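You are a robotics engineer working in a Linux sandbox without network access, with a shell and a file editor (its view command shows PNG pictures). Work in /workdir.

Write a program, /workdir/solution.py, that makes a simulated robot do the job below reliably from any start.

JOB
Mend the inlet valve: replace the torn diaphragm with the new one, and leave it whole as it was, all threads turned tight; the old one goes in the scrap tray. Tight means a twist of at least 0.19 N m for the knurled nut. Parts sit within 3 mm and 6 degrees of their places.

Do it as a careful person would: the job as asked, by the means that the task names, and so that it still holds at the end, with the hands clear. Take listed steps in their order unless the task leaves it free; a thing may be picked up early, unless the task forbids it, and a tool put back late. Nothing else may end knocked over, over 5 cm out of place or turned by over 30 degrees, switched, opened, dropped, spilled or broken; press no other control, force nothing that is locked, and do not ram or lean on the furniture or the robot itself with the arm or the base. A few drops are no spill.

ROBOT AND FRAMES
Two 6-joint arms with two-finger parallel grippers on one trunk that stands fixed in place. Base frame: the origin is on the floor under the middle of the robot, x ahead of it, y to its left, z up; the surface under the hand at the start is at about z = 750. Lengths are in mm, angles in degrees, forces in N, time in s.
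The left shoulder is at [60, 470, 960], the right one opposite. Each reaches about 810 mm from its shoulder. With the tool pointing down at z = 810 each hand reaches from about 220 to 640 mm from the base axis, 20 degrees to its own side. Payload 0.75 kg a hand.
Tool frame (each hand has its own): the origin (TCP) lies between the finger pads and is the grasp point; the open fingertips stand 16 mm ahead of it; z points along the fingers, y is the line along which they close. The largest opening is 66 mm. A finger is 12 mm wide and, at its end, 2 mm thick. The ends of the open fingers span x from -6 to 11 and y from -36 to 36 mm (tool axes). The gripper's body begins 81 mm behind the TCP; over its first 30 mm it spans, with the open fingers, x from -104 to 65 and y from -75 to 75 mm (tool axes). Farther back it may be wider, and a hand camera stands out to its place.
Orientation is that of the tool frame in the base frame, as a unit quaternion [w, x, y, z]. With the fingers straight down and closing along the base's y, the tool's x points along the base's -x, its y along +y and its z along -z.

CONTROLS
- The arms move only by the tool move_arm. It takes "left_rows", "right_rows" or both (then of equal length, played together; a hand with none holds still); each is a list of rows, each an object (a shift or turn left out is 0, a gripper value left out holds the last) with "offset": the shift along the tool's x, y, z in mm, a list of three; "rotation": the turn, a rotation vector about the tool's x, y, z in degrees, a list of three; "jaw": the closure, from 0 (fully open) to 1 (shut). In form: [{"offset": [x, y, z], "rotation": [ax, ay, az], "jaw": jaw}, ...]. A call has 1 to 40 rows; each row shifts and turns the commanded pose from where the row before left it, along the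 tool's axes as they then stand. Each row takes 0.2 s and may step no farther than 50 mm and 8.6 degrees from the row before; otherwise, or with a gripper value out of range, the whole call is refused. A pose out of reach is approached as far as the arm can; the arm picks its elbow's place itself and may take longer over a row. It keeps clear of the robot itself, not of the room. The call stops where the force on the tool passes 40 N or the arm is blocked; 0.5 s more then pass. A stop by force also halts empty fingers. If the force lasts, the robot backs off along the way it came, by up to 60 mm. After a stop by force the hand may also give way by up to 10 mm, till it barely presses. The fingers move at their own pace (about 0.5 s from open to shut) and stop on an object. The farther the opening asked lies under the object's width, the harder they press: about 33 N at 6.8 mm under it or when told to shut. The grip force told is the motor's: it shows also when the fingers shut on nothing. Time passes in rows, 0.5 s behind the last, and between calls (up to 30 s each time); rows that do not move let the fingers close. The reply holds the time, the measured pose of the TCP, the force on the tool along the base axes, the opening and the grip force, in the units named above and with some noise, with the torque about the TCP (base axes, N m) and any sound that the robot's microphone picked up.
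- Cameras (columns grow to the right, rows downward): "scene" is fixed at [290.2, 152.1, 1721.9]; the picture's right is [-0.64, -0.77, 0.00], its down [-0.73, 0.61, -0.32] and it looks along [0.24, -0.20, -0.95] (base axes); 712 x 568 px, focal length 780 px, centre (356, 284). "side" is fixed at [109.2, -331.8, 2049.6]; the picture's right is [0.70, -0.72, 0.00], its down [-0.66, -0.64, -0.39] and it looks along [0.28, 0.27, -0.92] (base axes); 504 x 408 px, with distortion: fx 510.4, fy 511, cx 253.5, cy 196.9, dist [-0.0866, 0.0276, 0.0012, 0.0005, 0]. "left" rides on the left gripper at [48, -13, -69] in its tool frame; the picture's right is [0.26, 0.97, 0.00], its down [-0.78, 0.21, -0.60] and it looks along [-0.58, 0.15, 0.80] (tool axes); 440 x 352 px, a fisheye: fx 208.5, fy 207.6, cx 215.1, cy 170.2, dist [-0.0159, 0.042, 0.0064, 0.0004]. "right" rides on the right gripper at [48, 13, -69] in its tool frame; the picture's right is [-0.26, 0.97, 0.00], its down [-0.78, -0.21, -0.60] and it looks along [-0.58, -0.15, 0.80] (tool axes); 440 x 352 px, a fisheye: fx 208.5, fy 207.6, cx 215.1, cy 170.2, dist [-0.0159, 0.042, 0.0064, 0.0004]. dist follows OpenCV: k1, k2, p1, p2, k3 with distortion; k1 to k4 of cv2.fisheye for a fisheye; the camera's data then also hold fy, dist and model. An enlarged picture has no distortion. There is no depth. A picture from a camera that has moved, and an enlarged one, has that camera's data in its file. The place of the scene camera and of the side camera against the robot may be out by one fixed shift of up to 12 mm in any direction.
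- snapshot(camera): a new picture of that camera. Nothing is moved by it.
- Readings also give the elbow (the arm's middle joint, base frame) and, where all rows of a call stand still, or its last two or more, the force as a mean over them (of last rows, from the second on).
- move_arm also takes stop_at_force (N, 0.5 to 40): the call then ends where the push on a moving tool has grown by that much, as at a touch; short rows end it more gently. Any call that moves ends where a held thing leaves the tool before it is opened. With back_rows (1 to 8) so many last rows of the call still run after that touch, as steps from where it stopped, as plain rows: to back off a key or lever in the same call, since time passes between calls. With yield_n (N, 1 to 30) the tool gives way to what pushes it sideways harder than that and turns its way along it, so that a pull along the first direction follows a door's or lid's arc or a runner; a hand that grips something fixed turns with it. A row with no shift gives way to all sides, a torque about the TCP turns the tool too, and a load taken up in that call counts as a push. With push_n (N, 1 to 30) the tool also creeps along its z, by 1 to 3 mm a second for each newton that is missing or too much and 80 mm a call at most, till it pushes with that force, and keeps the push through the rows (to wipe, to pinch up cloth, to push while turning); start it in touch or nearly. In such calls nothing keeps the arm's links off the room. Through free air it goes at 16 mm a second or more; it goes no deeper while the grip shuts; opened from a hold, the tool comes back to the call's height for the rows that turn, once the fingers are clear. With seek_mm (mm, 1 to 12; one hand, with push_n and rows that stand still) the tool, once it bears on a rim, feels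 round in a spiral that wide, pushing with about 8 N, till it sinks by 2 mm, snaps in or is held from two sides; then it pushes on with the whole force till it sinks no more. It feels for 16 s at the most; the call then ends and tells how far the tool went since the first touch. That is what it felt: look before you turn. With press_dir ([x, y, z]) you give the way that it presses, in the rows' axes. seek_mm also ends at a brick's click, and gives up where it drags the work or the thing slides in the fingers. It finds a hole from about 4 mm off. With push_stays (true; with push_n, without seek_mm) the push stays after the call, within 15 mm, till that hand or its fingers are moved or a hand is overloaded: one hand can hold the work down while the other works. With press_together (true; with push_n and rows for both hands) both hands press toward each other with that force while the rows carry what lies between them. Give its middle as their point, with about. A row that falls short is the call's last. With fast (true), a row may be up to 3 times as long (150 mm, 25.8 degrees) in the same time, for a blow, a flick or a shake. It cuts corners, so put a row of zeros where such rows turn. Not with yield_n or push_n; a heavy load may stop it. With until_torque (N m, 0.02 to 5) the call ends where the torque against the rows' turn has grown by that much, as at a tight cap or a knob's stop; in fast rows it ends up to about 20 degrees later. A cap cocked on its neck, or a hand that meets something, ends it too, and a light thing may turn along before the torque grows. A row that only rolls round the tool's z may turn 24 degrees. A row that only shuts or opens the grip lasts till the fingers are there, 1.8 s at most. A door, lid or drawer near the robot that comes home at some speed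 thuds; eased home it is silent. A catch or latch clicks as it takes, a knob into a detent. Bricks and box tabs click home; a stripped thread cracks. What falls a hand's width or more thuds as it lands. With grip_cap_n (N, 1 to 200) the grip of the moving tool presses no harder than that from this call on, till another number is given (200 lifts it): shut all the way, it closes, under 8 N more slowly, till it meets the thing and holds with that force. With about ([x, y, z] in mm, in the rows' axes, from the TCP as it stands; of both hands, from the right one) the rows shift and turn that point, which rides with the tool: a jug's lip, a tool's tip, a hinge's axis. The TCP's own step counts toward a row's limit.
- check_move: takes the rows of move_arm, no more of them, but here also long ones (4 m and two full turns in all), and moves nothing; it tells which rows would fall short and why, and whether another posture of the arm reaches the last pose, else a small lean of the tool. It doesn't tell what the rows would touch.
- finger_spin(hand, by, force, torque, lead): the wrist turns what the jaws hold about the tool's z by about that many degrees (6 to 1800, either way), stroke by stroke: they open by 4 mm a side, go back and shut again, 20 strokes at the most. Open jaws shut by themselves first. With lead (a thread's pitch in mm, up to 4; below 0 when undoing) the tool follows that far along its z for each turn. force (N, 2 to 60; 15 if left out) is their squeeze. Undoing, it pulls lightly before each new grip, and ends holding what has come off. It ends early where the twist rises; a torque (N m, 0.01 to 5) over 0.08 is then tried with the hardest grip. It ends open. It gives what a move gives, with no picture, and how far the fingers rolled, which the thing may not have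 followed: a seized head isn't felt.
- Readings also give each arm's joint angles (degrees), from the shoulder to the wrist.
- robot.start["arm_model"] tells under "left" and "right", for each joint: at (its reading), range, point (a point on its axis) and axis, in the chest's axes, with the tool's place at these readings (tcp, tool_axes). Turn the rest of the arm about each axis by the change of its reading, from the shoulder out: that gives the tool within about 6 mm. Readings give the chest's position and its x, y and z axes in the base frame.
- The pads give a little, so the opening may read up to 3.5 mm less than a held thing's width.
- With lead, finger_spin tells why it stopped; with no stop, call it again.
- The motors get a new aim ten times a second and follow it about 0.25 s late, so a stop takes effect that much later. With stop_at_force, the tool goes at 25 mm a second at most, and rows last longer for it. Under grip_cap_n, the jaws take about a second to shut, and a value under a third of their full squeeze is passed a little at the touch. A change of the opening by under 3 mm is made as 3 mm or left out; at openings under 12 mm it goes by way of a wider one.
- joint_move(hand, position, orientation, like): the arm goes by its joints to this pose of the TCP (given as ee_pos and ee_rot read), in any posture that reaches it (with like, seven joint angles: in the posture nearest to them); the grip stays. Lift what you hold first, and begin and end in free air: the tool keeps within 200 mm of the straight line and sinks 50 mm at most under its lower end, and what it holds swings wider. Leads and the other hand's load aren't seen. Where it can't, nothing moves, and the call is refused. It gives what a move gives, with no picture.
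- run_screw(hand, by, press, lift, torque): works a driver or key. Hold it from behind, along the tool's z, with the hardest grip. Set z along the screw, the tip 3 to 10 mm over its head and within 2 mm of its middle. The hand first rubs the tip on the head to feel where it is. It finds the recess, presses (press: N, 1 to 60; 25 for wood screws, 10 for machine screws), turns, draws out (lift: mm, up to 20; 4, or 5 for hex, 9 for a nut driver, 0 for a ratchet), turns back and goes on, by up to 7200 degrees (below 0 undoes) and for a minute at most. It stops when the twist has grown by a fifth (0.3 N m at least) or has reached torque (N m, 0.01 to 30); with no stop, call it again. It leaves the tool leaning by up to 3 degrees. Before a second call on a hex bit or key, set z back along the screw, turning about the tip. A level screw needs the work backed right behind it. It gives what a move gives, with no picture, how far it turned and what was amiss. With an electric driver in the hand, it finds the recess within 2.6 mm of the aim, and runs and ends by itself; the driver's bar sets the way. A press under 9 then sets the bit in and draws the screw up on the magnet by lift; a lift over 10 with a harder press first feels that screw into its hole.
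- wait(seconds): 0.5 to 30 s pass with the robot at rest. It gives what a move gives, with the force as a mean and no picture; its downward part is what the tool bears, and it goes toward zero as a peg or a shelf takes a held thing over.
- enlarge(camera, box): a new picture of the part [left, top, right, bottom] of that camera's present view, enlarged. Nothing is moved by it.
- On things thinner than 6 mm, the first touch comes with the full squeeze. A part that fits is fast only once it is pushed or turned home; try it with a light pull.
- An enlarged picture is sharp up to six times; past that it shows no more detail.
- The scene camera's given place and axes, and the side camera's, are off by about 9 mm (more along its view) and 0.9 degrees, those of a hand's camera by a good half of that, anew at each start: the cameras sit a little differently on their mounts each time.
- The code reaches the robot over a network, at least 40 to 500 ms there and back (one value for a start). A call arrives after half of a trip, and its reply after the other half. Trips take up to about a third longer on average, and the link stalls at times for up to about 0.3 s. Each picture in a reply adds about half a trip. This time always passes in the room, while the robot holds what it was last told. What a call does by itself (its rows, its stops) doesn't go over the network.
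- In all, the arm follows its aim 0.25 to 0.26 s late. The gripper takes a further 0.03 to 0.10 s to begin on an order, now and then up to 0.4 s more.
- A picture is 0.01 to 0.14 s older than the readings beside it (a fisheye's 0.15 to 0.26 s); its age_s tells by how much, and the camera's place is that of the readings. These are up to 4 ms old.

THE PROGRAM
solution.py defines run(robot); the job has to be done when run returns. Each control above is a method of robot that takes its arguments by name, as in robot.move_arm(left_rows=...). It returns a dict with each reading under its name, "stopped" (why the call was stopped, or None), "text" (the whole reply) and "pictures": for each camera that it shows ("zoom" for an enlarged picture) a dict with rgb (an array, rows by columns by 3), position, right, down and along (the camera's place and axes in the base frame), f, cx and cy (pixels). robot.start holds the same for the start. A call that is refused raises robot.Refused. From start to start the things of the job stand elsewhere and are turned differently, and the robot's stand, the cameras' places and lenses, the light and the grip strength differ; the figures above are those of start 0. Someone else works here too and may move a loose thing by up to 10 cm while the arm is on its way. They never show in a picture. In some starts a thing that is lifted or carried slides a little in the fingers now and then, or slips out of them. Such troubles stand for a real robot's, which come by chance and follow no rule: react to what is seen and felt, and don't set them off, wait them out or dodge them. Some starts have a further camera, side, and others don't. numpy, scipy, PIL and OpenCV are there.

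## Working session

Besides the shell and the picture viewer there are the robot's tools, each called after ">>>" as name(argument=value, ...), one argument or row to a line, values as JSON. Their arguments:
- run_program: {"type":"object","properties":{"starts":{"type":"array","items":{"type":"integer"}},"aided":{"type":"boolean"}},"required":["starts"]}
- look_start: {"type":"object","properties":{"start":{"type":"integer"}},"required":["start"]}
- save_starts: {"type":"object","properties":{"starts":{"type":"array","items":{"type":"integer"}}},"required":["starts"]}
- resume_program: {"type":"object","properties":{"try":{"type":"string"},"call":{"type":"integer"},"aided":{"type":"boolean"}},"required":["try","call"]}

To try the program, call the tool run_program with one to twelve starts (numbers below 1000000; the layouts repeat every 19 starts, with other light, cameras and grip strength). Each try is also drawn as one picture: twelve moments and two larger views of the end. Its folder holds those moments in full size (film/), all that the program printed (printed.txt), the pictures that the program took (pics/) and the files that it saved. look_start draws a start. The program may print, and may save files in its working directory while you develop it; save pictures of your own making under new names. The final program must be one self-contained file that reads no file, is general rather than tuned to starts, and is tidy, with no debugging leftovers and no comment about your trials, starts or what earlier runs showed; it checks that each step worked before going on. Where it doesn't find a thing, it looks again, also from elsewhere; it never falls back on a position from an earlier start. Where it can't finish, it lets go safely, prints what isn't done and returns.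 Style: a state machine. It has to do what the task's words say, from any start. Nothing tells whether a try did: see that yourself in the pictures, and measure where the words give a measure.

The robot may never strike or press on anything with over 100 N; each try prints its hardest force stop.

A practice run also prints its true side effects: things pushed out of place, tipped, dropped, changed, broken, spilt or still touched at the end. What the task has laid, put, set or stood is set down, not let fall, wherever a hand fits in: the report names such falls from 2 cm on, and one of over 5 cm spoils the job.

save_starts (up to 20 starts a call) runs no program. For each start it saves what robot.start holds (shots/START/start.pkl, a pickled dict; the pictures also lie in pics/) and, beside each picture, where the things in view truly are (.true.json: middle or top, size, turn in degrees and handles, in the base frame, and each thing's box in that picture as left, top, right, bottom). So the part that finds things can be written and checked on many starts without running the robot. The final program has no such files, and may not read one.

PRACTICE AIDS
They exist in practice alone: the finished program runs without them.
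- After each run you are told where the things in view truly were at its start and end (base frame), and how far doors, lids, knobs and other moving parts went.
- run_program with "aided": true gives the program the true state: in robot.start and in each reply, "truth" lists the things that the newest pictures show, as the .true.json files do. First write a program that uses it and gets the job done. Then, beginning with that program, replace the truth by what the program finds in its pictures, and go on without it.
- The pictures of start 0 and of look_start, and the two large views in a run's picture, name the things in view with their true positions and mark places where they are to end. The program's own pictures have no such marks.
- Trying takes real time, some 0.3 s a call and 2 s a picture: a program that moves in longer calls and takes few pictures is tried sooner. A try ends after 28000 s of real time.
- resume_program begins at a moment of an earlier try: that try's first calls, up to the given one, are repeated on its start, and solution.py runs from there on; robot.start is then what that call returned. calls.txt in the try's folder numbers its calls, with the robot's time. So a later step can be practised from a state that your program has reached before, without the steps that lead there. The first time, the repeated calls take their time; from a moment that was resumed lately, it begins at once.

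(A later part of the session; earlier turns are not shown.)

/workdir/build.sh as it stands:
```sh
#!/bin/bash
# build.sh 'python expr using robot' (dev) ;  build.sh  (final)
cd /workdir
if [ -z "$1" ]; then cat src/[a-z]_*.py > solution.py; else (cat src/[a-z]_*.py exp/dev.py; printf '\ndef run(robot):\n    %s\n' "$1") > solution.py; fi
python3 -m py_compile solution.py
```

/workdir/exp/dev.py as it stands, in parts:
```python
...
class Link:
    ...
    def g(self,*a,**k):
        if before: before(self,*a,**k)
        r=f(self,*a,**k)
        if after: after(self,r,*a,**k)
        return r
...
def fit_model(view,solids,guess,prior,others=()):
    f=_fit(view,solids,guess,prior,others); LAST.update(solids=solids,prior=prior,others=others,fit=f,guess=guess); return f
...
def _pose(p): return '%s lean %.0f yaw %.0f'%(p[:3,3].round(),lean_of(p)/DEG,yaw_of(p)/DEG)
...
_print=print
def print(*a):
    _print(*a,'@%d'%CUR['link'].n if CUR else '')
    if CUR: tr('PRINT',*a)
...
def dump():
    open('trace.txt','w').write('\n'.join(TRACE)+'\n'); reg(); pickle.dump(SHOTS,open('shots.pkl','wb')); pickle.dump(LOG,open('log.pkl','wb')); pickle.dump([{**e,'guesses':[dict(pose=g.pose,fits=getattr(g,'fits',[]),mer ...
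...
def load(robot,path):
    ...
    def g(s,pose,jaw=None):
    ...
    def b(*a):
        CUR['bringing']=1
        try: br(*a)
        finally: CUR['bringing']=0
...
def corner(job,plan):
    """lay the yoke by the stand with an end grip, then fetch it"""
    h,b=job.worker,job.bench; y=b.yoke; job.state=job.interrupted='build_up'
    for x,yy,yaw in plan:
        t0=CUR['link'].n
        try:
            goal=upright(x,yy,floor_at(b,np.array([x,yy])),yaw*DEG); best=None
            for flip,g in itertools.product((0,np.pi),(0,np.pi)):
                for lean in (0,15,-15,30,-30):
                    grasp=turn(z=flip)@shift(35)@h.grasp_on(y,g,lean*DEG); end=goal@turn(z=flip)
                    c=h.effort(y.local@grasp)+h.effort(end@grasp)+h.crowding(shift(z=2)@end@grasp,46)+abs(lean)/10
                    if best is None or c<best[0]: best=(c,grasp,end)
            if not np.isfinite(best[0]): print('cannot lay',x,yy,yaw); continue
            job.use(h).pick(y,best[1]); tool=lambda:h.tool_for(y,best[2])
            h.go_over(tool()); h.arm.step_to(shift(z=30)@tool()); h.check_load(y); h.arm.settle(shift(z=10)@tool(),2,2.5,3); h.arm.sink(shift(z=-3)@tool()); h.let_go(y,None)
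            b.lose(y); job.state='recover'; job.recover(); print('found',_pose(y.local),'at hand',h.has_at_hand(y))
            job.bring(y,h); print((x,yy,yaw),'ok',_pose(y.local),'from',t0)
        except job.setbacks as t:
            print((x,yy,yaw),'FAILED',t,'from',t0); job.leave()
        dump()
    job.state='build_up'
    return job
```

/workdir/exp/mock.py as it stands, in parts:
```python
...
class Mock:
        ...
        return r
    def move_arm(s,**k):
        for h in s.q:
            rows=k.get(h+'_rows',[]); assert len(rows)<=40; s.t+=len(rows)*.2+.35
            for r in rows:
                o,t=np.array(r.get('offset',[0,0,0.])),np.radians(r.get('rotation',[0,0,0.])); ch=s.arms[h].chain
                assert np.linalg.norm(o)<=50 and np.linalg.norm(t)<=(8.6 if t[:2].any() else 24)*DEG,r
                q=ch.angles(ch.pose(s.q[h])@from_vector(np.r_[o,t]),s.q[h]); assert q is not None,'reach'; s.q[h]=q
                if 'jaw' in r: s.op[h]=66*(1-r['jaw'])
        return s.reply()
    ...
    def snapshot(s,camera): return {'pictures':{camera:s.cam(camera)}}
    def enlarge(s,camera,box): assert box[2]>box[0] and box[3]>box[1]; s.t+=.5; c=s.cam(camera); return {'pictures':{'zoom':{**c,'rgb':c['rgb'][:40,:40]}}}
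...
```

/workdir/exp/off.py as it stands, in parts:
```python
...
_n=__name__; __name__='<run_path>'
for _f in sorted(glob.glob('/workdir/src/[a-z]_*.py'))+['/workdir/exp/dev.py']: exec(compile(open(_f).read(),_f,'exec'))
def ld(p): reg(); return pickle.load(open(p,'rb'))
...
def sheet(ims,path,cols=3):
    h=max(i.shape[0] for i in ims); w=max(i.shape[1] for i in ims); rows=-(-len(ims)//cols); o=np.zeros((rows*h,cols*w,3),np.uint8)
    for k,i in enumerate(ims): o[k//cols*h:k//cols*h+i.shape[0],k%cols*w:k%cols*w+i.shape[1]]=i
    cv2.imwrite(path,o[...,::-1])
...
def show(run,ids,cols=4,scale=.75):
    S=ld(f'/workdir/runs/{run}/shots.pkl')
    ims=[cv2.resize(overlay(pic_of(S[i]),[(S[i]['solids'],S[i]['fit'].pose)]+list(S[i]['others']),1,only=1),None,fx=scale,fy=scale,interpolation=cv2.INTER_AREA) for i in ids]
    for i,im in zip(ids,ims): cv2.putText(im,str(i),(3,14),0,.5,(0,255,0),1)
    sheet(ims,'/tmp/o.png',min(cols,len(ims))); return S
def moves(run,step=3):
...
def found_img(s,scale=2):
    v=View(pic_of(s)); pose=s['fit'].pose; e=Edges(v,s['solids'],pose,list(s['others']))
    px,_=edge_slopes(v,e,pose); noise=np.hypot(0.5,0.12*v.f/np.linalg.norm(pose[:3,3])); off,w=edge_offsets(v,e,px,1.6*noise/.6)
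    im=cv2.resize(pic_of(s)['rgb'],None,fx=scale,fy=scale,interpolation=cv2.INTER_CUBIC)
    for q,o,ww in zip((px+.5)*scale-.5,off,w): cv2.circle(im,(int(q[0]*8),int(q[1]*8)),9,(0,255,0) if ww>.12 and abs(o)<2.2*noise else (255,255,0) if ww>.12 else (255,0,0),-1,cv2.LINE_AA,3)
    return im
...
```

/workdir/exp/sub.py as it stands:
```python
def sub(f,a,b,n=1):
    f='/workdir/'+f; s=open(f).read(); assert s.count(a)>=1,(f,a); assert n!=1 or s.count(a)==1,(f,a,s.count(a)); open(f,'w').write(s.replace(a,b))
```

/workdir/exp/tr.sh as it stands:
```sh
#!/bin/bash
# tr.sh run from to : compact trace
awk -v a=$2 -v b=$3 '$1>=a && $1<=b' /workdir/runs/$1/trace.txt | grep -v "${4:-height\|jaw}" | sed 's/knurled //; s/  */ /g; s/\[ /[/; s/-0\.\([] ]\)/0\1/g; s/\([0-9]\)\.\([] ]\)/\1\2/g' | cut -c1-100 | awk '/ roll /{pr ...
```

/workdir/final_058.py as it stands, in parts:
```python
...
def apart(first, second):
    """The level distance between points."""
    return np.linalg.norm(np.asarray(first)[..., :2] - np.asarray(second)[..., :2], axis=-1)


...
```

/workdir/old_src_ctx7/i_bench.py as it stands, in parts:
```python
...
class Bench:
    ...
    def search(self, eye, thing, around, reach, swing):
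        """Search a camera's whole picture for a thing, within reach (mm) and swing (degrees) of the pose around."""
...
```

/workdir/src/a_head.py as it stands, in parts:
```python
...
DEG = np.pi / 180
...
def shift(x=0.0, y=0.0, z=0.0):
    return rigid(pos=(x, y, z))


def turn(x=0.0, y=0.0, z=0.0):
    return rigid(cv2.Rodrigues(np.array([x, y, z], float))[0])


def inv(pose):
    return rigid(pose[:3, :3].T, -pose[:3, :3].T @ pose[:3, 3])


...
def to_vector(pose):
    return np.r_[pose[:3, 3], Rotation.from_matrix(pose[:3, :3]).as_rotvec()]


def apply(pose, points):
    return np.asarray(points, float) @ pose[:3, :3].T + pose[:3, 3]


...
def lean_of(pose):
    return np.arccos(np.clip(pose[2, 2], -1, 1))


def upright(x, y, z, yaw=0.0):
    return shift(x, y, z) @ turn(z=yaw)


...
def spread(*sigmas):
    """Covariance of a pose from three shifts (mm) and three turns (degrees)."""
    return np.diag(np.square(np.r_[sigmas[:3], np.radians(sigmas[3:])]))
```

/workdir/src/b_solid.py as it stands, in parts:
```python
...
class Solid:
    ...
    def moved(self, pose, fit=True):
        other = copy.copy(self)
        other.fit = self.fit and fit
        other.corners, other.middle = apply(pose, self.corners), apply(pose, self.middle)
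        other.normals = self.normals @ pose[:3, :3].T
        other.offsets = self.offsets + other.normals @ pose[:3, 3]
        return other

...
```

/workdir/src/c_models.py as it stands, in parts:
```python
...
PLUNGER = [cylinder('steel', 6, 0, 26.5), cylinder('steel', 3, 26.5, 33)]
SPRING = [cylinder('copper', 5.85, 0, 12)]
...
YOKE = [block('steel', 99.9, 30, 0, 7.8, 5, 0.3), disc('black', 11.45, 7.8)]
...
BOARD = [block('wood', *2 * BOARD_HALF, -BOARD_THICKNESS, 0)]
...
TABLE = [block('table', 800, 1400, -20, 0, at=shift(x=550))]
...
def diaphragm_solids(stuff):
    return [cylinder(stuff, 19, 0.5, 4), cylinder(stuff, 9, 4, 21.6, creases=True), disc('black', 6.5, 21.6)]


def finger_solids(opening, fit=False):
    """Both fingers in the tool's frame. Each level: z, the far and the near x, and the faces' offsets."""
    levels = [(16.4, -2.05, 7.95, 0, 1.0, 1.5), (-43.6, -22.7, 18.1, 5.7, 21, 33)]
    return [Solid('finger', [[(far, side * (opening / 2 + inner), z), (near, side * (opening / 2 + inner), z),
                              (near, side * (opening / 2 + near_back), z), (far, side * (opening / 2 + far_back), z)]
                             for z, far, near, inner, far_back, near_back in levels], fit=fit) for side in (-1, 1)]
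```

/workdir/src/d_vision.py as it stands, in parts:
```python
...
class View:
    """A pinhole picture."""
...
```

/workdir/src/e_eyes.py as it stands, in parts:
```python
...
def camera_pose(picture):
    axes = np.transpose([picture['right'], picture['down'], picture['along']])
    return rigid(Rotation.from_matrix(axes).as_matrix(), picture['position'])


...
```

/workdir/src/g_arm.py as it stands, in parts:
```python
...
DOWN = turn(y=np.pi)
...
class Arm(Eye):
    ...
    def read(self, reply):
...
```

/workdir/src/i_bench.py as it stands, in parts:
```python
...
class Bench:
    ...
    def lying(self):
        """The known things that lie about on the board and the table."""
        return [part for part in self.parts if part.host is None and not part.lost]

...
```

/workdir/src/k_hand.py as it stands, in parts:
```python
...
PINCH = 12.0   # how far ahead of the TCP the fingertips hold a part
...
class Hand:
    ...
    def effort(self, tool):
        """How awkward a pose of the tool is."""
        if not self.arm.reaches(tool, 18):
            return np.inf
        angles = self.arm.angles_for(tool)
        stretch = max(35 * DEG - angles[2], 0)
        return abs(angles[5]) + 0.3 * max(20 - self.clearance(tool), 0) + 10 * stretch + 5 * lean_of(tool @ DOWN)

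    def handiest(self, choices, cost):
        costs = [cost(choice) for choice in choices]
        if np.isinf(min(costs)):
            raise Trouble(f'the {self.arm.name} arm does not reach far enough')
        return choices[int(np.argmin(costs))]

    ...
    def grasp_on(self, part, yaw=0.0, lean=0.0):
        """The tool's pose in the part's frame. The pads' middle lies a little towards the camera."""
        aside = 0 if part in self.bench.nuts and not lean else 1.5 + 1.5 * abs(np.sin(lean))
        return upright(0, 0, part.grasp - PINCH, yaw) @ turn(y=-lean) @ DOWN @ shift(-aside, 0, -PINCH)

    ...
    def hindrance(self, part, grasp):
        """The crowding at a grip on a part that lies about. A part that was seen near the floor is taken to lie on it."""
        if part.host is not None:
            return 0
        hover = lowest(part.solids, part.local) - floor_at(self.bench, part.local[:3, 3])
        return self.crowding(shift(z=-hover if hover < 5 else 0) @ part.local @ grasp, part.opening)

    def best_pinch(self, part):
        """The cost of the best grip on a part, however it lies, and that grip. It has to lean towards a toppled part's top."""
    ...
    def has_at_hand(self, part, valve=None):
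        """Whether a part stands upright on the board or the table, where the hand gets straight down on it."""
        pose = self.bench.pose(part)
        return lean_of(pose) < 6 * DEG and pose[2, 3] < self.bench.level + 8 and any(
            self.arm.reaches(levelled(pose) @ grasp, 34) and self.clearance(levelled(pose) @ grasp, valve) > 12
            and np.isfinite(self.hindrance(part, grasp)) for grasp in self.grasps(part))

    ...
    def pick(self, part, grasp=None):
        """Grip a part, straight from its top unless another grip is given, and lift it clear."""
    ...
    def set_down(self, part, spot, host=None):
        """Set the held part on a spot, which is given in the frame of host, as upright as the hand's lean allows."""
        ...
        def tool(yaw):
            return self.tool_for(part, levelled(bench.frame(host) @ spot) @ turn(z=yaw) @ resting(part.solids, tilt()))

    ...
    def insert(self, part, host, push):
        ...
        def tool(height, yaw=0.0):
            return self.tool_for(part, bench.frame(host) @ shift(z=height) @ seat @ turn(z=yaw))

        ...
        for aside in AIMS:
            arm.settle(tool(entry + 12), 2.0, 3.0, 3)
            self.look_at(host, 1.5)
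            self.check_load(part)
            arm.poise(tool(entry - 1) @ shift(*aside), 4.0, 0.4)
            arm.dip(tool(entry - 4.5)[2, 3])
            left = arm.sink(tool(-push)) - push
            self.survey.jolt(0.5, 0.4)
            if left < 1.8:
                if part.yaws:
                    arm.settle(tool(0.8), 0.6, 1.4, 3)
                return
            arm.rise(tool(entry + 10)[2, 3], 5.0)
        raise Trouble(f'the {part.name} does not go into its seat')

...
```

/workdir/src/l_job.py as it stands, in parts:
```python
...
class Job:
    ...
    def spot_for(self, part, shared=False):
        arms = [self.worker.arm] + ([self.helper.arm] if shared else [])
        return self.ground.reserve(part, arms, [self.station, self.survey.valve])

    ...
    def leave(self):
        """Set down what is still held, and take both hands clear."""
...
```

```bash
cd /workdir; cat > /tmp/a.py <<'E'
exec(open('/workdir/exp/off.py').read())
import json
class R: start={}; Refused=Exception
job=load(R,'/workdir/runs/050_start124/s0488_build_up.pkl'); b=job.bench; h=job.worker; y=b.yoke
_print([(p.name,_pose(p.local)) for p in b.lying()])
n='948_zoom';p=json.load(open(f'/workdir/runs/058_start143/pics/{n}.json')); p['rgb']=cv2.imread(f'/workdir/runs/058_start143/pics/{n}.png')[...,::-1].copy(); v,cam=View(p),camera_pose(p)
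f=max((fit_model(v,YOKE,inv(cam)@upright(225,-247,750,a*DEG),spread(8,8,3,2,2,8),[(TABLE,inv(cam)@shift(z=750))]) for a in range(0,180,15)),key=lambda f:f.count); _print('143:',_pose(cam@f.pose),f.share)
for x in (205,215,225,235,245):
    row=[]
    for yaw in range(0,180,15):
        y.local=upright(x,-247,748,yaw*DEG); c,g=h.best_pinch(y)
        row.append('  mid ' if h.has_at_hand(y) else '  --  ' if g is None else '%3d/%2d'%(apply(g,[0,0,PINCH])[0],lean_of(g@DOWN)/DEG))
    _print(x,' '.join(row))
E
python3 -W ignore /tmp/a.py
```

```text
[('torn diaphragm', '[277.  45. 747.] lean 1 yaw -120'), ('new diaphragm', '[ 450. -207.  758.] lean 0 yaw 4'), ('knurled nut', '[ 517. -268.  758.] lean 0 yaw 90'), ('knurled nut', '[ 304. -264.  749.] lean 0 yaw 120'), ('yoke', '[ 274. -170.  749.] lean 0 yaw -120'), ('coil', '[ 402. -463.  749.] lean 0 yaw -120'), ('bonnet', '[ 424. -300.  758.] lean 0 yaw -150'), ('scrap tray', '[418. 145. 756.] lean 1 yaw 88')]
143: [ 229. -244.  752.] lean 1 yaw 60 0.9070631970260223
205  18/ 0   1/24   1/29  21/29   --     --     --     --   -33/36 -21/32  -1/29  -1/24
215  -1/ 3   1/24   1/24  21/24   --     --     --     --   -36/32 -21/24  -1/24 -18/ 0
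225   mid    1/24   1/24   1/24  36/21   --     --     --   -33/ 6 -18/ 6 -18/ 0 -18/ 0
235   mid    mid    1/24   1/24  21/21  33/ 3   --   -33/ 3 -18/ 3 -18/ 0 -18/ 0   mid 
245   mid    mid    mid   21/14  21/11   mid    --     mid    mid    mid    mid    mid 
```

```bash
cd /workdir; cat > /tmp/e.py <<'E'
exec(open('/workdir/exp/sub.py').read())
s=open('/workdir/exp/dev.py').read()
a=s.index("            for flip,g in itertools.product((0,np.pi),(0,np.pi)):"); z=s.index("            if not np.isfinite(best[0]): print('cannot lay'")
s=s[:a]+"""            here=y.local; y.local=goal; g=h.best_pinch(y)[1]; y.local=here
            best=(np.inf,) if g is None else min([(h.effort(here@turn(z=f)@g)+h.hindrance(y,turn(z=f)@g),turn(z=f)@g,goal@turn(z=f)) for f in (0,np.pi)],key=lambda c:c[0])
            if CUR.get('dry'): print(x,yy,yaw,best[0],g is not None and (apply(g,[0,0,PINCH])[0],lean_of(g@DOWN)/DEG)); continue
"""+s[z:]
open('/workdir/exp/dev.py','w').write(s)
E
python3 /tmp/e.py; cat > /tmp/a.py <<'E'
exec(open('/workdir/exp/off.py').read())
class R: start={}; Refused=Exception
job=load(R,'/workdir/runs/050_start124/s0488_build_up.pkl'); CUR['dry']=1
corner(job,[(x,y,a) for x,y in((227,-244),(225,-170),(233,-170)) for a in (60,75,105,120)])
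E
cd /tmp; python3 -W ignore /tmp/a.py
```

```text
227 -244 60 inf (np.float64(21.927676805571938), np.float64(24.000000000000004)) @488
227 -244 75 inf False @488
227 -244 105 inf False @488
227 -244 120 inf (np.float64(-33.42365935041742), np.float64(3.0000000000000444)) @488
225 -170 60 inf False @488
225 -170 75 inf False @488
225 -170 105 inf False @488
225 -170 120 inf (np.float64(-33.352283388834245), np.float64(6.000000000000026)) @488
233 -170 60 inf (np.float64(36.86742371366208), np.float64(18.000000000000007)) @488
233 -170 75 inf False @488
233 -170 105 inf (np.float64(-33.072323194428066), np.float64(24.000000000000036)) @488
233 -170 120 3.0661860950029527 (np.float64(-18.35228338883425), np.float64(6.000000000000026)) @488
```

```bash
cd /workdir; cat >> exp/dev.py <<'E'
def endgrip(job,plan):
    h,y=job.worker,job.bench.yoke
    for along,lean in plan:
        t0=CUR['link'].n
        g=h.handiest([turn(z=f)@shift(along)@h.grasp_on(y,w,(lean if w else -lean)*DEG) for f in (0,np.pi) for w in (0,np.pi)],lambda g:h.effort(y.local@g)+h.hindrance(y,g))
        try: h.pick(y,g); h.set_down(y,job.spot_for(y)); print((along,lean),'ok',_pose(y.local),'from',t0)
        except job.setbacks as t: print((along,lean),'FAILED',t,'from',t0); job.leave()
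        dump()
    return job
E
./build.sh "drive(endgrip(corner(load(robot,'/workdir/runs/050_start124/s0488_build_up.pkl'),[(233,-170,120)]),[(35,0),(35,24)]),'build_up')"
```

```text
(no output)
```

>>> resume_program(
  try="050_start124",
  call=488,
)

```text
start 124: the program ran to its end; ended at 1024 s after 141 calls; force stops 0; side effects: none; picture: runs/060_start124/film.png
truly, at the start (base frame, mm): inlet valve body middle [438.0, -17.0, 816.0], turned -96.0 degrees; new diaphragm middle [453.0, -206.0, 770.0], turned 138.0 degrees; valve bonnet middle [438.0, -17.0, 832.0], turned -96.0 degrees; spacer ring middle [438.0, -17.0, 819.0], turned -96.0 degrees; solenoid coil middle [427.0, -16.0, 839.0], turned -96.0 degrees; yoke plate middle [438.0, -17.0, 857.0], turned -96.0 degrees; coil plug middle [404.0, -13.0, 842.0], turned -96.0 degrees; knurled nut middle [442.0, 21.0, 869.0], turned -96.0 degrees; knurled nut middle [434.0, -55.0, 869.0], turned -96.0 degrees; inlet scrap top [417.0, 146.0, 763.0], turned -92.0 degrees; scrap tray middle [417.0, 146.0, 770.0], turned -92.0 degrees; inlet valve parts board middle [471.0, -71.0, 754.0], turned -92.0 degrees
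truly, at the end (base frame, mm): inlet valve body middle [403.0, -61.0, 816.0], turned -94.0 degrees; new diaphragm middle [453.0, -208.0, 770.0], turned 138.0 degrees; plunger middle [453.0, -208.0, 789.0], turned -146.0 degrees; return spring middle [453.0, -208.0, 805.0], turned -146.0 degrees; valve bonnet middle [426.0, -300.0, 790.0], turned -149.0 degrees; spacer ring middle [426.0, -299.0, 777.0], turned -149.0 degrees; solenoid coil middle [394.0, -458.0, 765.0], turned -119.0 degrees; yoke plate middle [278.0, -173.0, 754.0], turned -89.0 degrees; coil plug middle [374.0, -447.0, 768.0], turned -119.0 degrees; knurled nut middle [518.0, -267.0, 766.0], turned -23.0 degrees; knurled nut middle [307.0, -263.0, 757.0], turned 2.0 degrees; torn diaphragm middle [278.0, 45.0, 761.0], turned -121.0 degrees; inlet scrap top [416.0, 144.0, 763.0], turned -92.0 degrees; inlet valve parts board middle [469.0, -72.0, 754.0], turned -92.0 degrees; scrap tray middle [416.0, 144.0, 770.0], turned -92.0 degrees; green shorts middle [702.0, 478.0, 781.0], its own corners (two of the hem, then the upper outer ends) [[743.0, 525.0, 751.0], [636.0, 505.0, 751.0], [624.0, 494.0, 784.0], [699.0, 584.0, 752.0]], the middle of its top edge [622.0, 444.0, 807.0], 22% lying open
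found [ 234. -171.  746.] lean 1 yaw -60 at hand False @552
(233, -170, 120) ok [ 277. -171.  748.] lean 0 yaw -90 from 488 @577
(35, 0) ok [ 277. -170.  748.] lean 0 yaw -90 from 577 @603
(35, 24) ok [ 276. -172.  748.] lean 1 yaw -89 from 603 @629
```

```bash
cd /workdir; exp/tr.sh 060_start124 552 629 | grep -E "@hand|sink|PICK|SET|SOUND|pinch"; awk '$1>=505 && $1<=552' runs/060_start124/trace.txt | grep -E "EXAM|strays|FOUND|refined" | cut -c1-140
```

```text
 552 pinch right 3.6 lean 3 slant 3
 552 pinch left inf False
 552 PICK right yoke t 914
 563 see#7 r yoke@hand 0.88 n261 [-0.1 -0.1 0.4 0.1 -0.2 0.5]
 563 SET_DOWN right yoke t 934
 568 see#8 r yoke@hand 0.77 n224 [-0.4 0.4 0.4 0.2 -0.6 0.5]
 572 sink left 1.8 [0.1 0.1] F 6.8
 573 sink left 4.1 [1.1 1 ] F 17.2
 577 PICK right yoke t 953
 589 see#12 r yoke@hand 0.84 n253 [0.2 0.4 1 0 0.5 -1.2]
 589 SET_DOWN right yoke t 968
 594 see#13 r yoke@hand 0.85 n256 [-0.1 0.7 0.2 0 0.5 -1.2]
 598 sink left 2.1 [1 0.9] F 8.6
 599 sink left 4.4 [1.5 1.8] F 13.8
 603 PICK right yoke t 987
 615 see#17 r yoke@hand 0.87 n279 [0.5 -0.7 -0.1 0.1 0.1 -1.1]
 615 SET_DOWN right yoke t 1004
 620 see#18 r yoke@hand 0.88 n281 [0.9 0 -1.3 0.1 0 -1.1]
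 624 sink left 1.7 [-0.2 -0.7] F 8.5
 625 sink left 4.1 [-0.1 -0.6] F 13.0
 529   strays [[238.0, 391.0, 753.0], [234.0, -169.0, 753.0], [536.0, 190.0, 762.0], [568.0, -45.0, 762.0], [241.0, -524.0, 753.0], [562.0, 
 531 EXAMINE left yoke t 873
 542 EXAMINE right yoke t 896
 552   refined 599 -> 599 [ 234. -171.  746.] lean 1 yaw -60
 552 FOUND yoke [ 234. -171.  746.] lean 1 yaw -60 on None 599 0.95
```

```bash
cd /workdir; ./build.sh; ls runs/058_start143/pics | grep png | sort -n | awk -F_ '$1>440 && $1<690' | tr '\n' ' ' | sed 's/.png//g; s/_zoom/z/g'
```

```text
448z 453z 460z 464z 465z 468z 473z 475z 480z 485z 487z 488z 500z 501z 506z 507z 513_right 514z 517_right 518z 521z 524z 527_right 528z 532z 535z 538z 542z 544z 560z 565z 577_right 578z 581z 585z 589z 591z 599z 604z 616_right 617z 620z 623z 627z 629z 635z 640z 642z 643z 651z 652z 657z 658z 660z 661z 671z 676z 688_right 689z 
```

```bash
cd /workdir; cat > exp/pics.py <<'E'
import sys,glob,cv2,numpy as np
run,scale,cols=sys.argv[1],float(sys.argv[2]),int(sys.argv[3]); ims=[]
for n in sys.argv[4:]:
    f=glob.glob(f'/workdir/runs/{run}/pics/{int(n):03d}_*.png')[0]; im=cv2.resize(cv2.imread(f),None,fx=scale,fy=scale,interpolation=cv2.INTER_AREA); cv2.putText(im,n,(3,14),0,.5,(0,255,0),1); ims.append(im)
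h=max(i.shape[0] for i in ims); w=max(i.shape[1] for i in ims); o=np.zeros((-(-len(ims)//cols)*h,cols*w,3),np.uint8)
for k,i in enumerate(ims): o[k//cols*h:k//cols*h+i.shape[0],k%cols*w:k%cols*w+i.shape[1]]=i
cv2.imwrite('/tmp/o.png',o)
E
python3 exp/pics.py 058_start143 0.6 5 485 487 500 501 506 507 518 521 528 535
```

```text
(no output)
```

View /tmp/o.png

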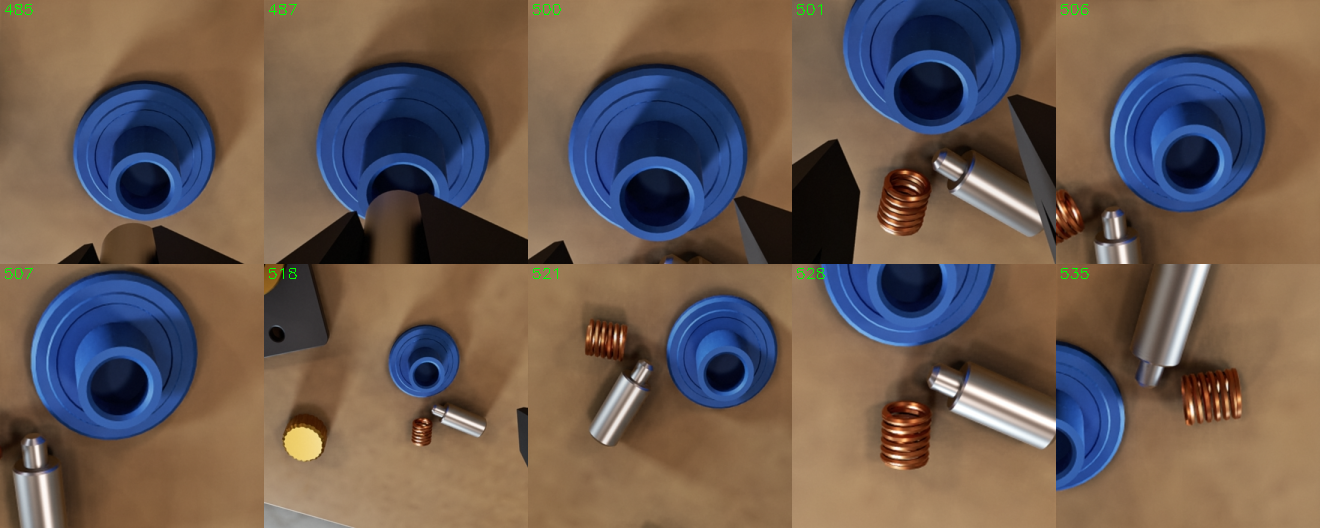

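```bash
cd /workdir; python3 exp/pics.py 058_start143 0.75 4 475 480 487 488; awk '{print $1,$2,$4}' runs/058_start143/calls.txt | awk '$2>560 && $2<625' | tr '\n' ';' | sed 's/move_arm/m/g; s/enlarge/E/g'
```

```text
403 560.2 m;404 561.8 m;405 565.1 m;406 565.2 E;407 566.3 m;408 567.1 joint_move;409 569.6 m;410 571.6 m;411 571.7 E;412 572.9 m;413 573.9 m;414 574.9 m;415 576.0 m;416 577.0 m;417 578.8 m;418 578.8 E;419 580.5 m;420 581.2 joint_move;421 583.6 m;422 583.7 E;423 583.8 E;424 584.6 joint_move;425 586.6 m;426 586.7 E;427 587.8 joint_move;428 590.8 m;429 591.9 m;430 592.0 E;431 593.0 m;432 593.1 E;433 594.5 m;434 595.5 m;435 598.7 m;436 599.9 m;437 599.9 E;438 601.6 m;439 602.4 joint_move;440 605.0 m;441 606.7 m;442 606.8 E;443 608.1 m;444 608.1 E;445 608.3 E;446 609.3 m;447 610.3 m;448 611.1 m;449 611.8 m;450 612.7 m;451 613.5 m;452 615.3 m;453 616.6 m;454 617.5 m;455 618.5 m;456 620.3 m;457 620.4 E;458 620.5 E;459 622.1 m;460 622.9 joint_move;
```

View /tmp/o.png

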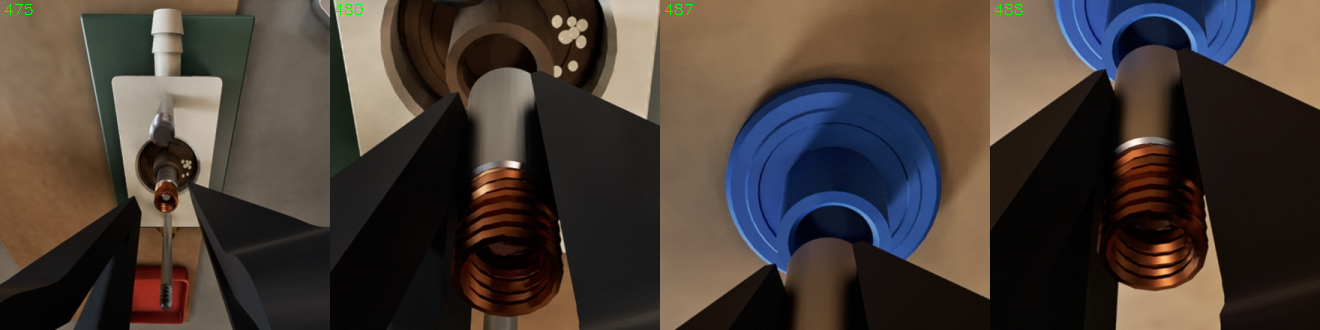

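```bash
cd /workdir; cat > solution.py <<'E'
def run(robot):
    print(robot.start['text'][:900])
    r = robot.enlarge(camera='right', box=[170, 120, 290, 240])
    print([(t['name'], t.get('centre'), t.get('size')) for t in r.get('truth') or [] if t['name'] in ('plunger', 'return spring', 'new diaphragm')])
    robot.snapshot(camera='right')
    r = robot.snapshot(camera='scene')
    for t in r.get('truth') or []:
        if t['name'] == 'new diaphragm':
            print(t)
E
```

```text
(no output)
```

>>> resume_program(
  try="058_start143",
  call=453,
  aided=true,
)

```text
start 143: the program ran to its end; ended at 617 s after 3 calls; force stops 0; side effects: inlet plunger is still touched; picture: runs/061_start143/film.png
truly, at the start (base frame, mm): inlet valve body middle [438.0, -17.0, 816.0], turned -96.0 degrees; new diaphragm middle [453.0, -206.0, 770.0], turned 138.0 degrees; valve bonnet middle [438.0, -17.0, 832.0], turned -96.0 degrees; spacer ring middle [438.0, -17.0, 819.0], turned -96.0 degrees; solenoid coil middle [427.0, -16.0, 839.0], turned -96.0 degrees; yoke plate middle [438.0, -17.0, 857.0], turned -96.0 degrees; coil plug middle [404.0, -13.0, 842.0], turned -96.0 degrees; knurled nut middle [442.0, 21.0, 869.0], turned -96.0 degrees; knurled nut middle [434.0, -55.0, 869.0], turned -96.0 degrees; inlet scrap top [417.0, 146.0, 763.0], turned -92.0 degrees; inlet valve parts board middle [471.0, -71.0, 754.0], turned -92.0 degrees; scrap tray middle [417.0, 146.0, 770.0], turned -92.0 degrees
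truly, at the end (base frame, mm): inlet valve body middle [394.0, -54.0, 816.0], turned -91.0 degrees; new diaphragm middle [453.0, -207.0, 766.0], turned 138.0 degrees; plunger middle [449.0, -209.0, 790.0], turned -148.0 degrees; return spring middle [448.0, -209.0, 806.0], turned -147.0 degrees; valve bonnet middle [430.0, -303.0, 790.0], turned -150.0 degrees; spacer ring middle [429.0, -303.0, 777.0], turned -150.0 degrees; solenoid coil middle [391.0, -457.0, 765.0], turned -120.0 degrees; yoke plate middle [271.0, -171.0, 754.0], turned -120.0 degrees; coil plug middle [371.0, -445.0, 768.0], turned -120.0 degrees; knurled nut middle [516.0, -258.0, 766.0], turned -22.0 degrees; knurled nut middle [301.0, -263.0, 757.0], turned 3.0 degrees; torn diaphragm middle [394.0, -55.0, 800.0], turned -93.0 degrees; inlet scrap top [416.0, 145.0, 763.0], turned -92.0 degrees; inlet valve parts board middle [469.0, -72.0, 754.0], turned -92.0 degrees; teal napkin middle [619.0, -506.0, 769.0], its own corners [[691.0, -514.0, 752.0], [665.0, -587.0, 751.0], [624.0, -536.0, 799.0], [642.0, -422.0, 751.0]], 26% lying open; scrap tray middle [416.0, 145.0, 770.0], turned -92.0 degrees
t: 616.6
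left_ee_pos: [327.9, 429.8, 1002.3]
left_ee_rot: [0.004, -0.017, 1.0, -0.003]
left_wrist_force: [7.7, -1.7, 0.9]
left_moment: [-0.02, -0.12, 0.02]
left_opening: 66.0
left_grip_force: 0.0
left_joint angles: [8.3, -15.7, 0.0, 117.8, 0.3, 77.5, 10.2]
left_elbow: [36.1, 472.9, 1264.9]
right_ee_pos: [449.2, -207.1, 797.2]
right_ee_rot: [0.024, -0.394, 0.919, 0.006]
right_wrist_force: [-7.7, -4.8, 9.9]
right_moment: [-0.21, 0.37, 0.03]
right_opening: 10.2
right_grip_force: 33.3
right_joint angles: [34.0, 34.3, 0.0, 92.0, 0.2, 51.0, -12.7]
right_elbow: [241.1, -348.1, 1174.1]
right joints allow a turn about the tool's z of: [180.0, -160.0]
chest position: [-0.2, -0.1, 960.1]
chest axes: [[1.0, 0.0, 0.0002], [0.0, 1.0, 0.0], [-0.0002, 0.0, 1.0]]
[('new diaphragm', [453.0, -207.0, 766.0], [38.0, 38.0, 22.0]), ('plunger', [449.0, -209.0, 790.0], [12.0, 12.0, 33.0]), ('return spring', [448.0, -209.0, 806.0], [12.0, 12.0, 13.0])]
{'name': 'new diaphragm', 'centre': [453.0, -207.0, 766.0], 'size': [38.0, 38.0, 22.0], 'yaw': 138.0, 'tilt': 0, 'foot_top_z': [755.0, 777.0]}
```

```bash
cd /workdir; ./build.sh; ls runs/061_start143/pics | tr '\n' ' '; cat > /tmp/a.py <<'E'
exec(open('/workdir/exp/off.py').read())
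import json
def view(f):
    p=json.load(open(f+'.json')); p['rgb']=cv2.imread(f+'.png')[...,::-1].copy(); return View(p),camera_pose(p)
N=diaphragm_solids('blue'); mount=None
class R: start={}; Refused=Exception
job=load(R,'/workdir/runs/050_start124/s0343_strip.pkl'); fing=[(finger_solids(10.2),inv(job.worker.arm.told_mount))]
def fit(v,cam,S,g,pr,oth):
    f=fit_model(v,S,inv(cam)@g,pr,oth); return f
v,c1=view('/workdir/runs/058_start143/pics/487_zoom'); f=fit(v,c1,N,upright(453,-206,762),spread(6,6,6,2,2,.1),fing+[(BOARD,inv(c1)@shift(453,-206,759))]); D=c1@f.pose; _print('D',_pose(D),f.share)
v,c2=view('/workdir/runs/058_start143/pics/488_zoom'); S=PLUNGER+[s.moved(shift(z=26.5)) for s in SPRING]; f=fit(v,c2,S,D@shift(z=33.6),spread(2,2,2,2,2,.1),fing+[(N,inv(c2)@D)]); P=f.pose; _print('P rel',to_vector(inv(D)@c2@P)/U,f.share)
v,c3=view(glob.glob('/workdir/runs/061_start143/pics/*_zoom.png')[-1][:-4]); _print('by arm',to_vector(inv(D)@c3@P)/U)
oth=fing+[(S,P),(BOARD,inv(c3)@D)]
f=fit(v,c3,N,D,spread(1.5,1.5,1.5,.75,.75,.1),oth); _print('by eye',to_vector(inv(f.pose)@P)/U,f.share,f.count)
sheet([found_img(dict(pic=v.pic,jpg=v.jpg,fit=f,solids=N,others=oth),1)],'/tmp/o.png',1)
E
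python3 -W ignore /tmp/a.py; for r in runs/04[36]_* runs/050_*; do awk '/INSERT .* plunger/{f=1} /jaw/{f=0} f&&/poise|dip|sink/{ $1=""; printf "%s", $0 } END{print ""}' $r/trace.txt | sed 's/  */ /g; s/up [0-9.]* elbow [0-9]*//g' | cut -c1-200; done
```

```text
498_zoom.json 498_zoom.png 499_right.json 499_right.png 500_scene.json 500_scene.png D [ 456. -208.  762.] lean 1 yaw 0 0.7321937321937322
P rel [-1.97 -1.94 34.07  1.17 -1.87  0.  ] 0.5954198473282443
by arm [-3.34 -1.68 15.37  1.26 -1.92  0.04]
by eye [-3.86 -1.4  15.51  1.27 -1.97  0.04] 0.6428571428571429 54
 poise [ 0.1 -0.1]  dip lag 1.0 F 1.9 sink left 3.8 [-0.3 -0.1] F 8.2
 poise [ 0.1 -0.1]  dip lag -0.8 F 2.3 sink left 3.2 [ 0.1 -0.1] F 13.1
 poise [ 0.1 -0.4]  dip lag 1.4 F 3.2 sink left 2.6 [ 0.4 -0.7] F 3.2
 poise [0.4 0.1]  dip lag -2.2 F 2.2 sink left 2.3 [0.2 0.5] F 15.6
 poise [-0.4 -0.2]  dip lag 0.4 F 2.4 sink left 2.7 [ 1. -1.2] F 4.0

 poise [-0.2 -0.1]  dip lag 1.4 F 2.4 sink left 3.8 [ 0.6 -1.6] F 13.3
 poise [0.2 0.2]  dip lag 1.2 F 4.2 sink left 3.4 [0.6 0.2] F 8.8
 poise [ 0.2 -0.4]  dip lag -2.3 F 3.3 sink left 3.0 [-1. -0.1] F 13.1
 poise [0.3 0. ]  dip lag 0.9 F 3.1 sink left 3.5 [0.8 0.5] F 10.0
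 poise [0. 0.]  dip lag 1.4 F 3.7 sink left 2.8 [0.5 1.5] F 5.3
 poise [0.5 0. ]  dip lag -0.1 F 3.1 sink left 2.5 [-0.4 -0.1] F 2.8
 poise [-0.1 -0.2]  dip lag -0.6 F 2.7 sink left 2.5 [ 0.2 -0.1] F 10.0
 poise [-0.3 -0. ]  dip lag -0.2 F 4.4 sink left 4.0 [-0.2 -0.4] F 7.8
 poise [-0.4 0.3]  dip lag 0.3 F 3.7 sink left 2.5 [1.8 0.2] F 7.3
 poise [0.5 0.2]  dip lag 0.4 F 3.4 sink left 2.8 [0.8 0.6] F 10.3
 poise [0.5 1.1]  dip lag 1.2 F 4.1 sink left 4.1 [ 1. -0.2] F 12.0
 poise [0.4 0.1]  dip lag -0.1 F 4.4 sink left 3.3 [0.6 0.4] F 10.2
 poise [0. 0.]  dip lag 0.9 F 3.1 sink left 3.6 [1.2 0.1] F 8.3
 poise [-0.4 0.1]  dip lag 0.2 F 1.9 sink left 3.2 [ 0.4 -0.1] F 8.6
 poise [-0. -0.2]  dip lag 0.6 F 3.6 sink left 2.7 [-0.4 -0.1] F 12.9
 poise [0.5 0.3]  dip lag -0.4 F 1.7 sink left 3.0 [ 0.1 -0. ] F 15.8
 poise [ 0.2 -0.3]  dip lag -0.8 F 2.6 sink left 3.1 [0.4 0.3] F 11.3
 poise [-0.2 0.3]  dip lag -2.7 F 2.4 sink left 1.9 [-0.2 1.3] F 2.0
 poise [-0.2 -0.6]  dip lag 0.2 F 2.6 sink left 2.3 [0.2 0.4] F 5.6
 poise [-0. -0.4]  dip lag -1.0 F 3.0 sink left 2.5 [-0.5 0.7] F 9.0
 poise [-0.2 0. ]  dip lag -0.2 F 4.2 sink left 4.3 [ 0. -0.2] F 9.1
 poise [0.4 0.3]  dip lag -1.1 F 1.9 sink left 1.8 [-0.2 0.5] F 8.3
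 poise [ 0.1 -0.1]  dip lag 0.4 F 3.6 sink left 3.2 [0.6 0.3] F 9.9
 poise [-0.8 -0.6]  dip lag 1.3 F 4.5 sink left 4.4 [1.3 0. ] F 9.0
 poise [-0.1 -0.1]  dip lag -0.6 F 1.7 sink left 3.0 [0.9 0.3] F 12.8
 poise [0. 0.3]  dip lag 0.9 F 2.7 sink left 0.7 [-0.6 -0.3] F 10.5
 poise [-0.2 0.1]  dip lag 1.3 F 3.0 sink left 1.0 [-0.1 -0.2] F 8.0
 poise [ 0.2 -0.3]  dip lag 0.2 F 3.6 sink left 2.3 [-0.3 -0.1] F 5.6
 poise [-0.2 0.5]  dip lag -1.7 F 2.1 sink left 2.7 [ 0.2 -0.2] F 12.1
 poise [0. 0.1]  dip lag -0.0 F 2.8 sink left 3.2 [0.5 0.2] F 15.2
```

View /tmp/o.png

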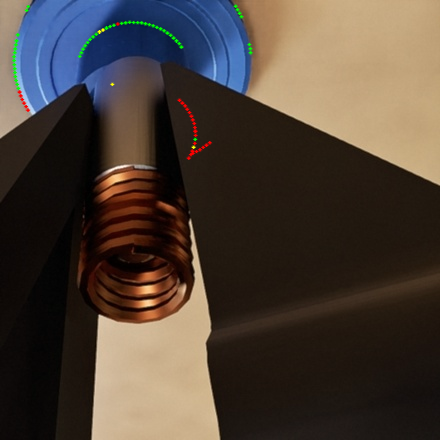

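```bash
cd /workdir; cat > /tmp/a.py <<'E'
import glob,re,numpy as np,collections
R=collections.defaultdict(list)
for f in glob.glob('runs/04[36]_*/trace.txt')+glob.glob('runs/050_*/trace.txt'):
    cur=None
    for l in open(f):
        m=re.search(r'INSERT \w+ (.*) t \d',l)
        if m: cur=m[1]; last=None; n=0
        m=re.search(r'sink left (\S+) \[(.*)\] F',l)
        if m and cur: last=(float(m[1]),np.hypot(*map(float,m[2].split()))); n+=1
        if cur and last and re.search(r'jaw|roll',l): R[cur].append(last+(n,)); cur=None
for k,v in R.items():
    v=np.array(v); print(k,len(v),'aside top',np.sort(v[:,1])[-6:].round(1),'left top',np.sort(v[:,0])[-4:],'tries',np.bincount(v[:,2].astype(int)))
E
python3 /tmp/a.py
```

```text
plunger 35 aside top [1.3 1.3 1.6 1.6 1.7 1.8] left top [4.  4.1 4.3 4.4] tries [ 0 35]
new diaphragm 34 aside top [0.9 1.1 1.1 1.1 1.2 1.3] left top [5.6 5.7 5.9 6.4] tries [ 0 31  0  3]
bonnet 34 aside top [1.1 1.2 1.2 1.3 1.3 1.5] left top [4.8 5.  5.2 5.2] tries [ 0 28  6]
coil 34 aside top [1.3 1.4 1.4 1.5 1.5 1.6] left top [4.3 4.3 4.3 4.8] tries [ 0 29  4  0  0  1]
yoke 34 aside top [1.2 1.2 1.3 1.3 1.5 1.6] left top [4.5 4.5 4.6 5.2] tries [ 0 26  6  2]
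knurled nut 66 aside top [1.3 1.5 1.6 1.7 1.8 2.3] left top [4.6 4.6 4.6 4.7] tries [ 0 58  5  2  1]
```

```bash
cd /workdir; cat > /tmp/e.py <<'E'
exec(open('/workdir/exp/sub.py').read())
sub('src/k_hand.py',"""            if left < 1.8:
""","""            allowed = 0.7 if host is bench.new else 1.8   # the diaphragm gives way under a plunger that stands on its rim
            if left < allowed and apart(arm.tool[:3, 3], tool(0)[:3, 3]) < 3.0:
""")
E
python3 /tmp/e.py
./build.sh "drive(begin(robot))"; timeout 550 python3 -W ignore exp/mock.py 3 2>&1 | tail -5
```

```text
The valve is mended, its nuts took 0.35 and 0.35 N m, and the torn diaphragm lies in the scrap tray. @744
mock 3 t 1102 calls 744
```

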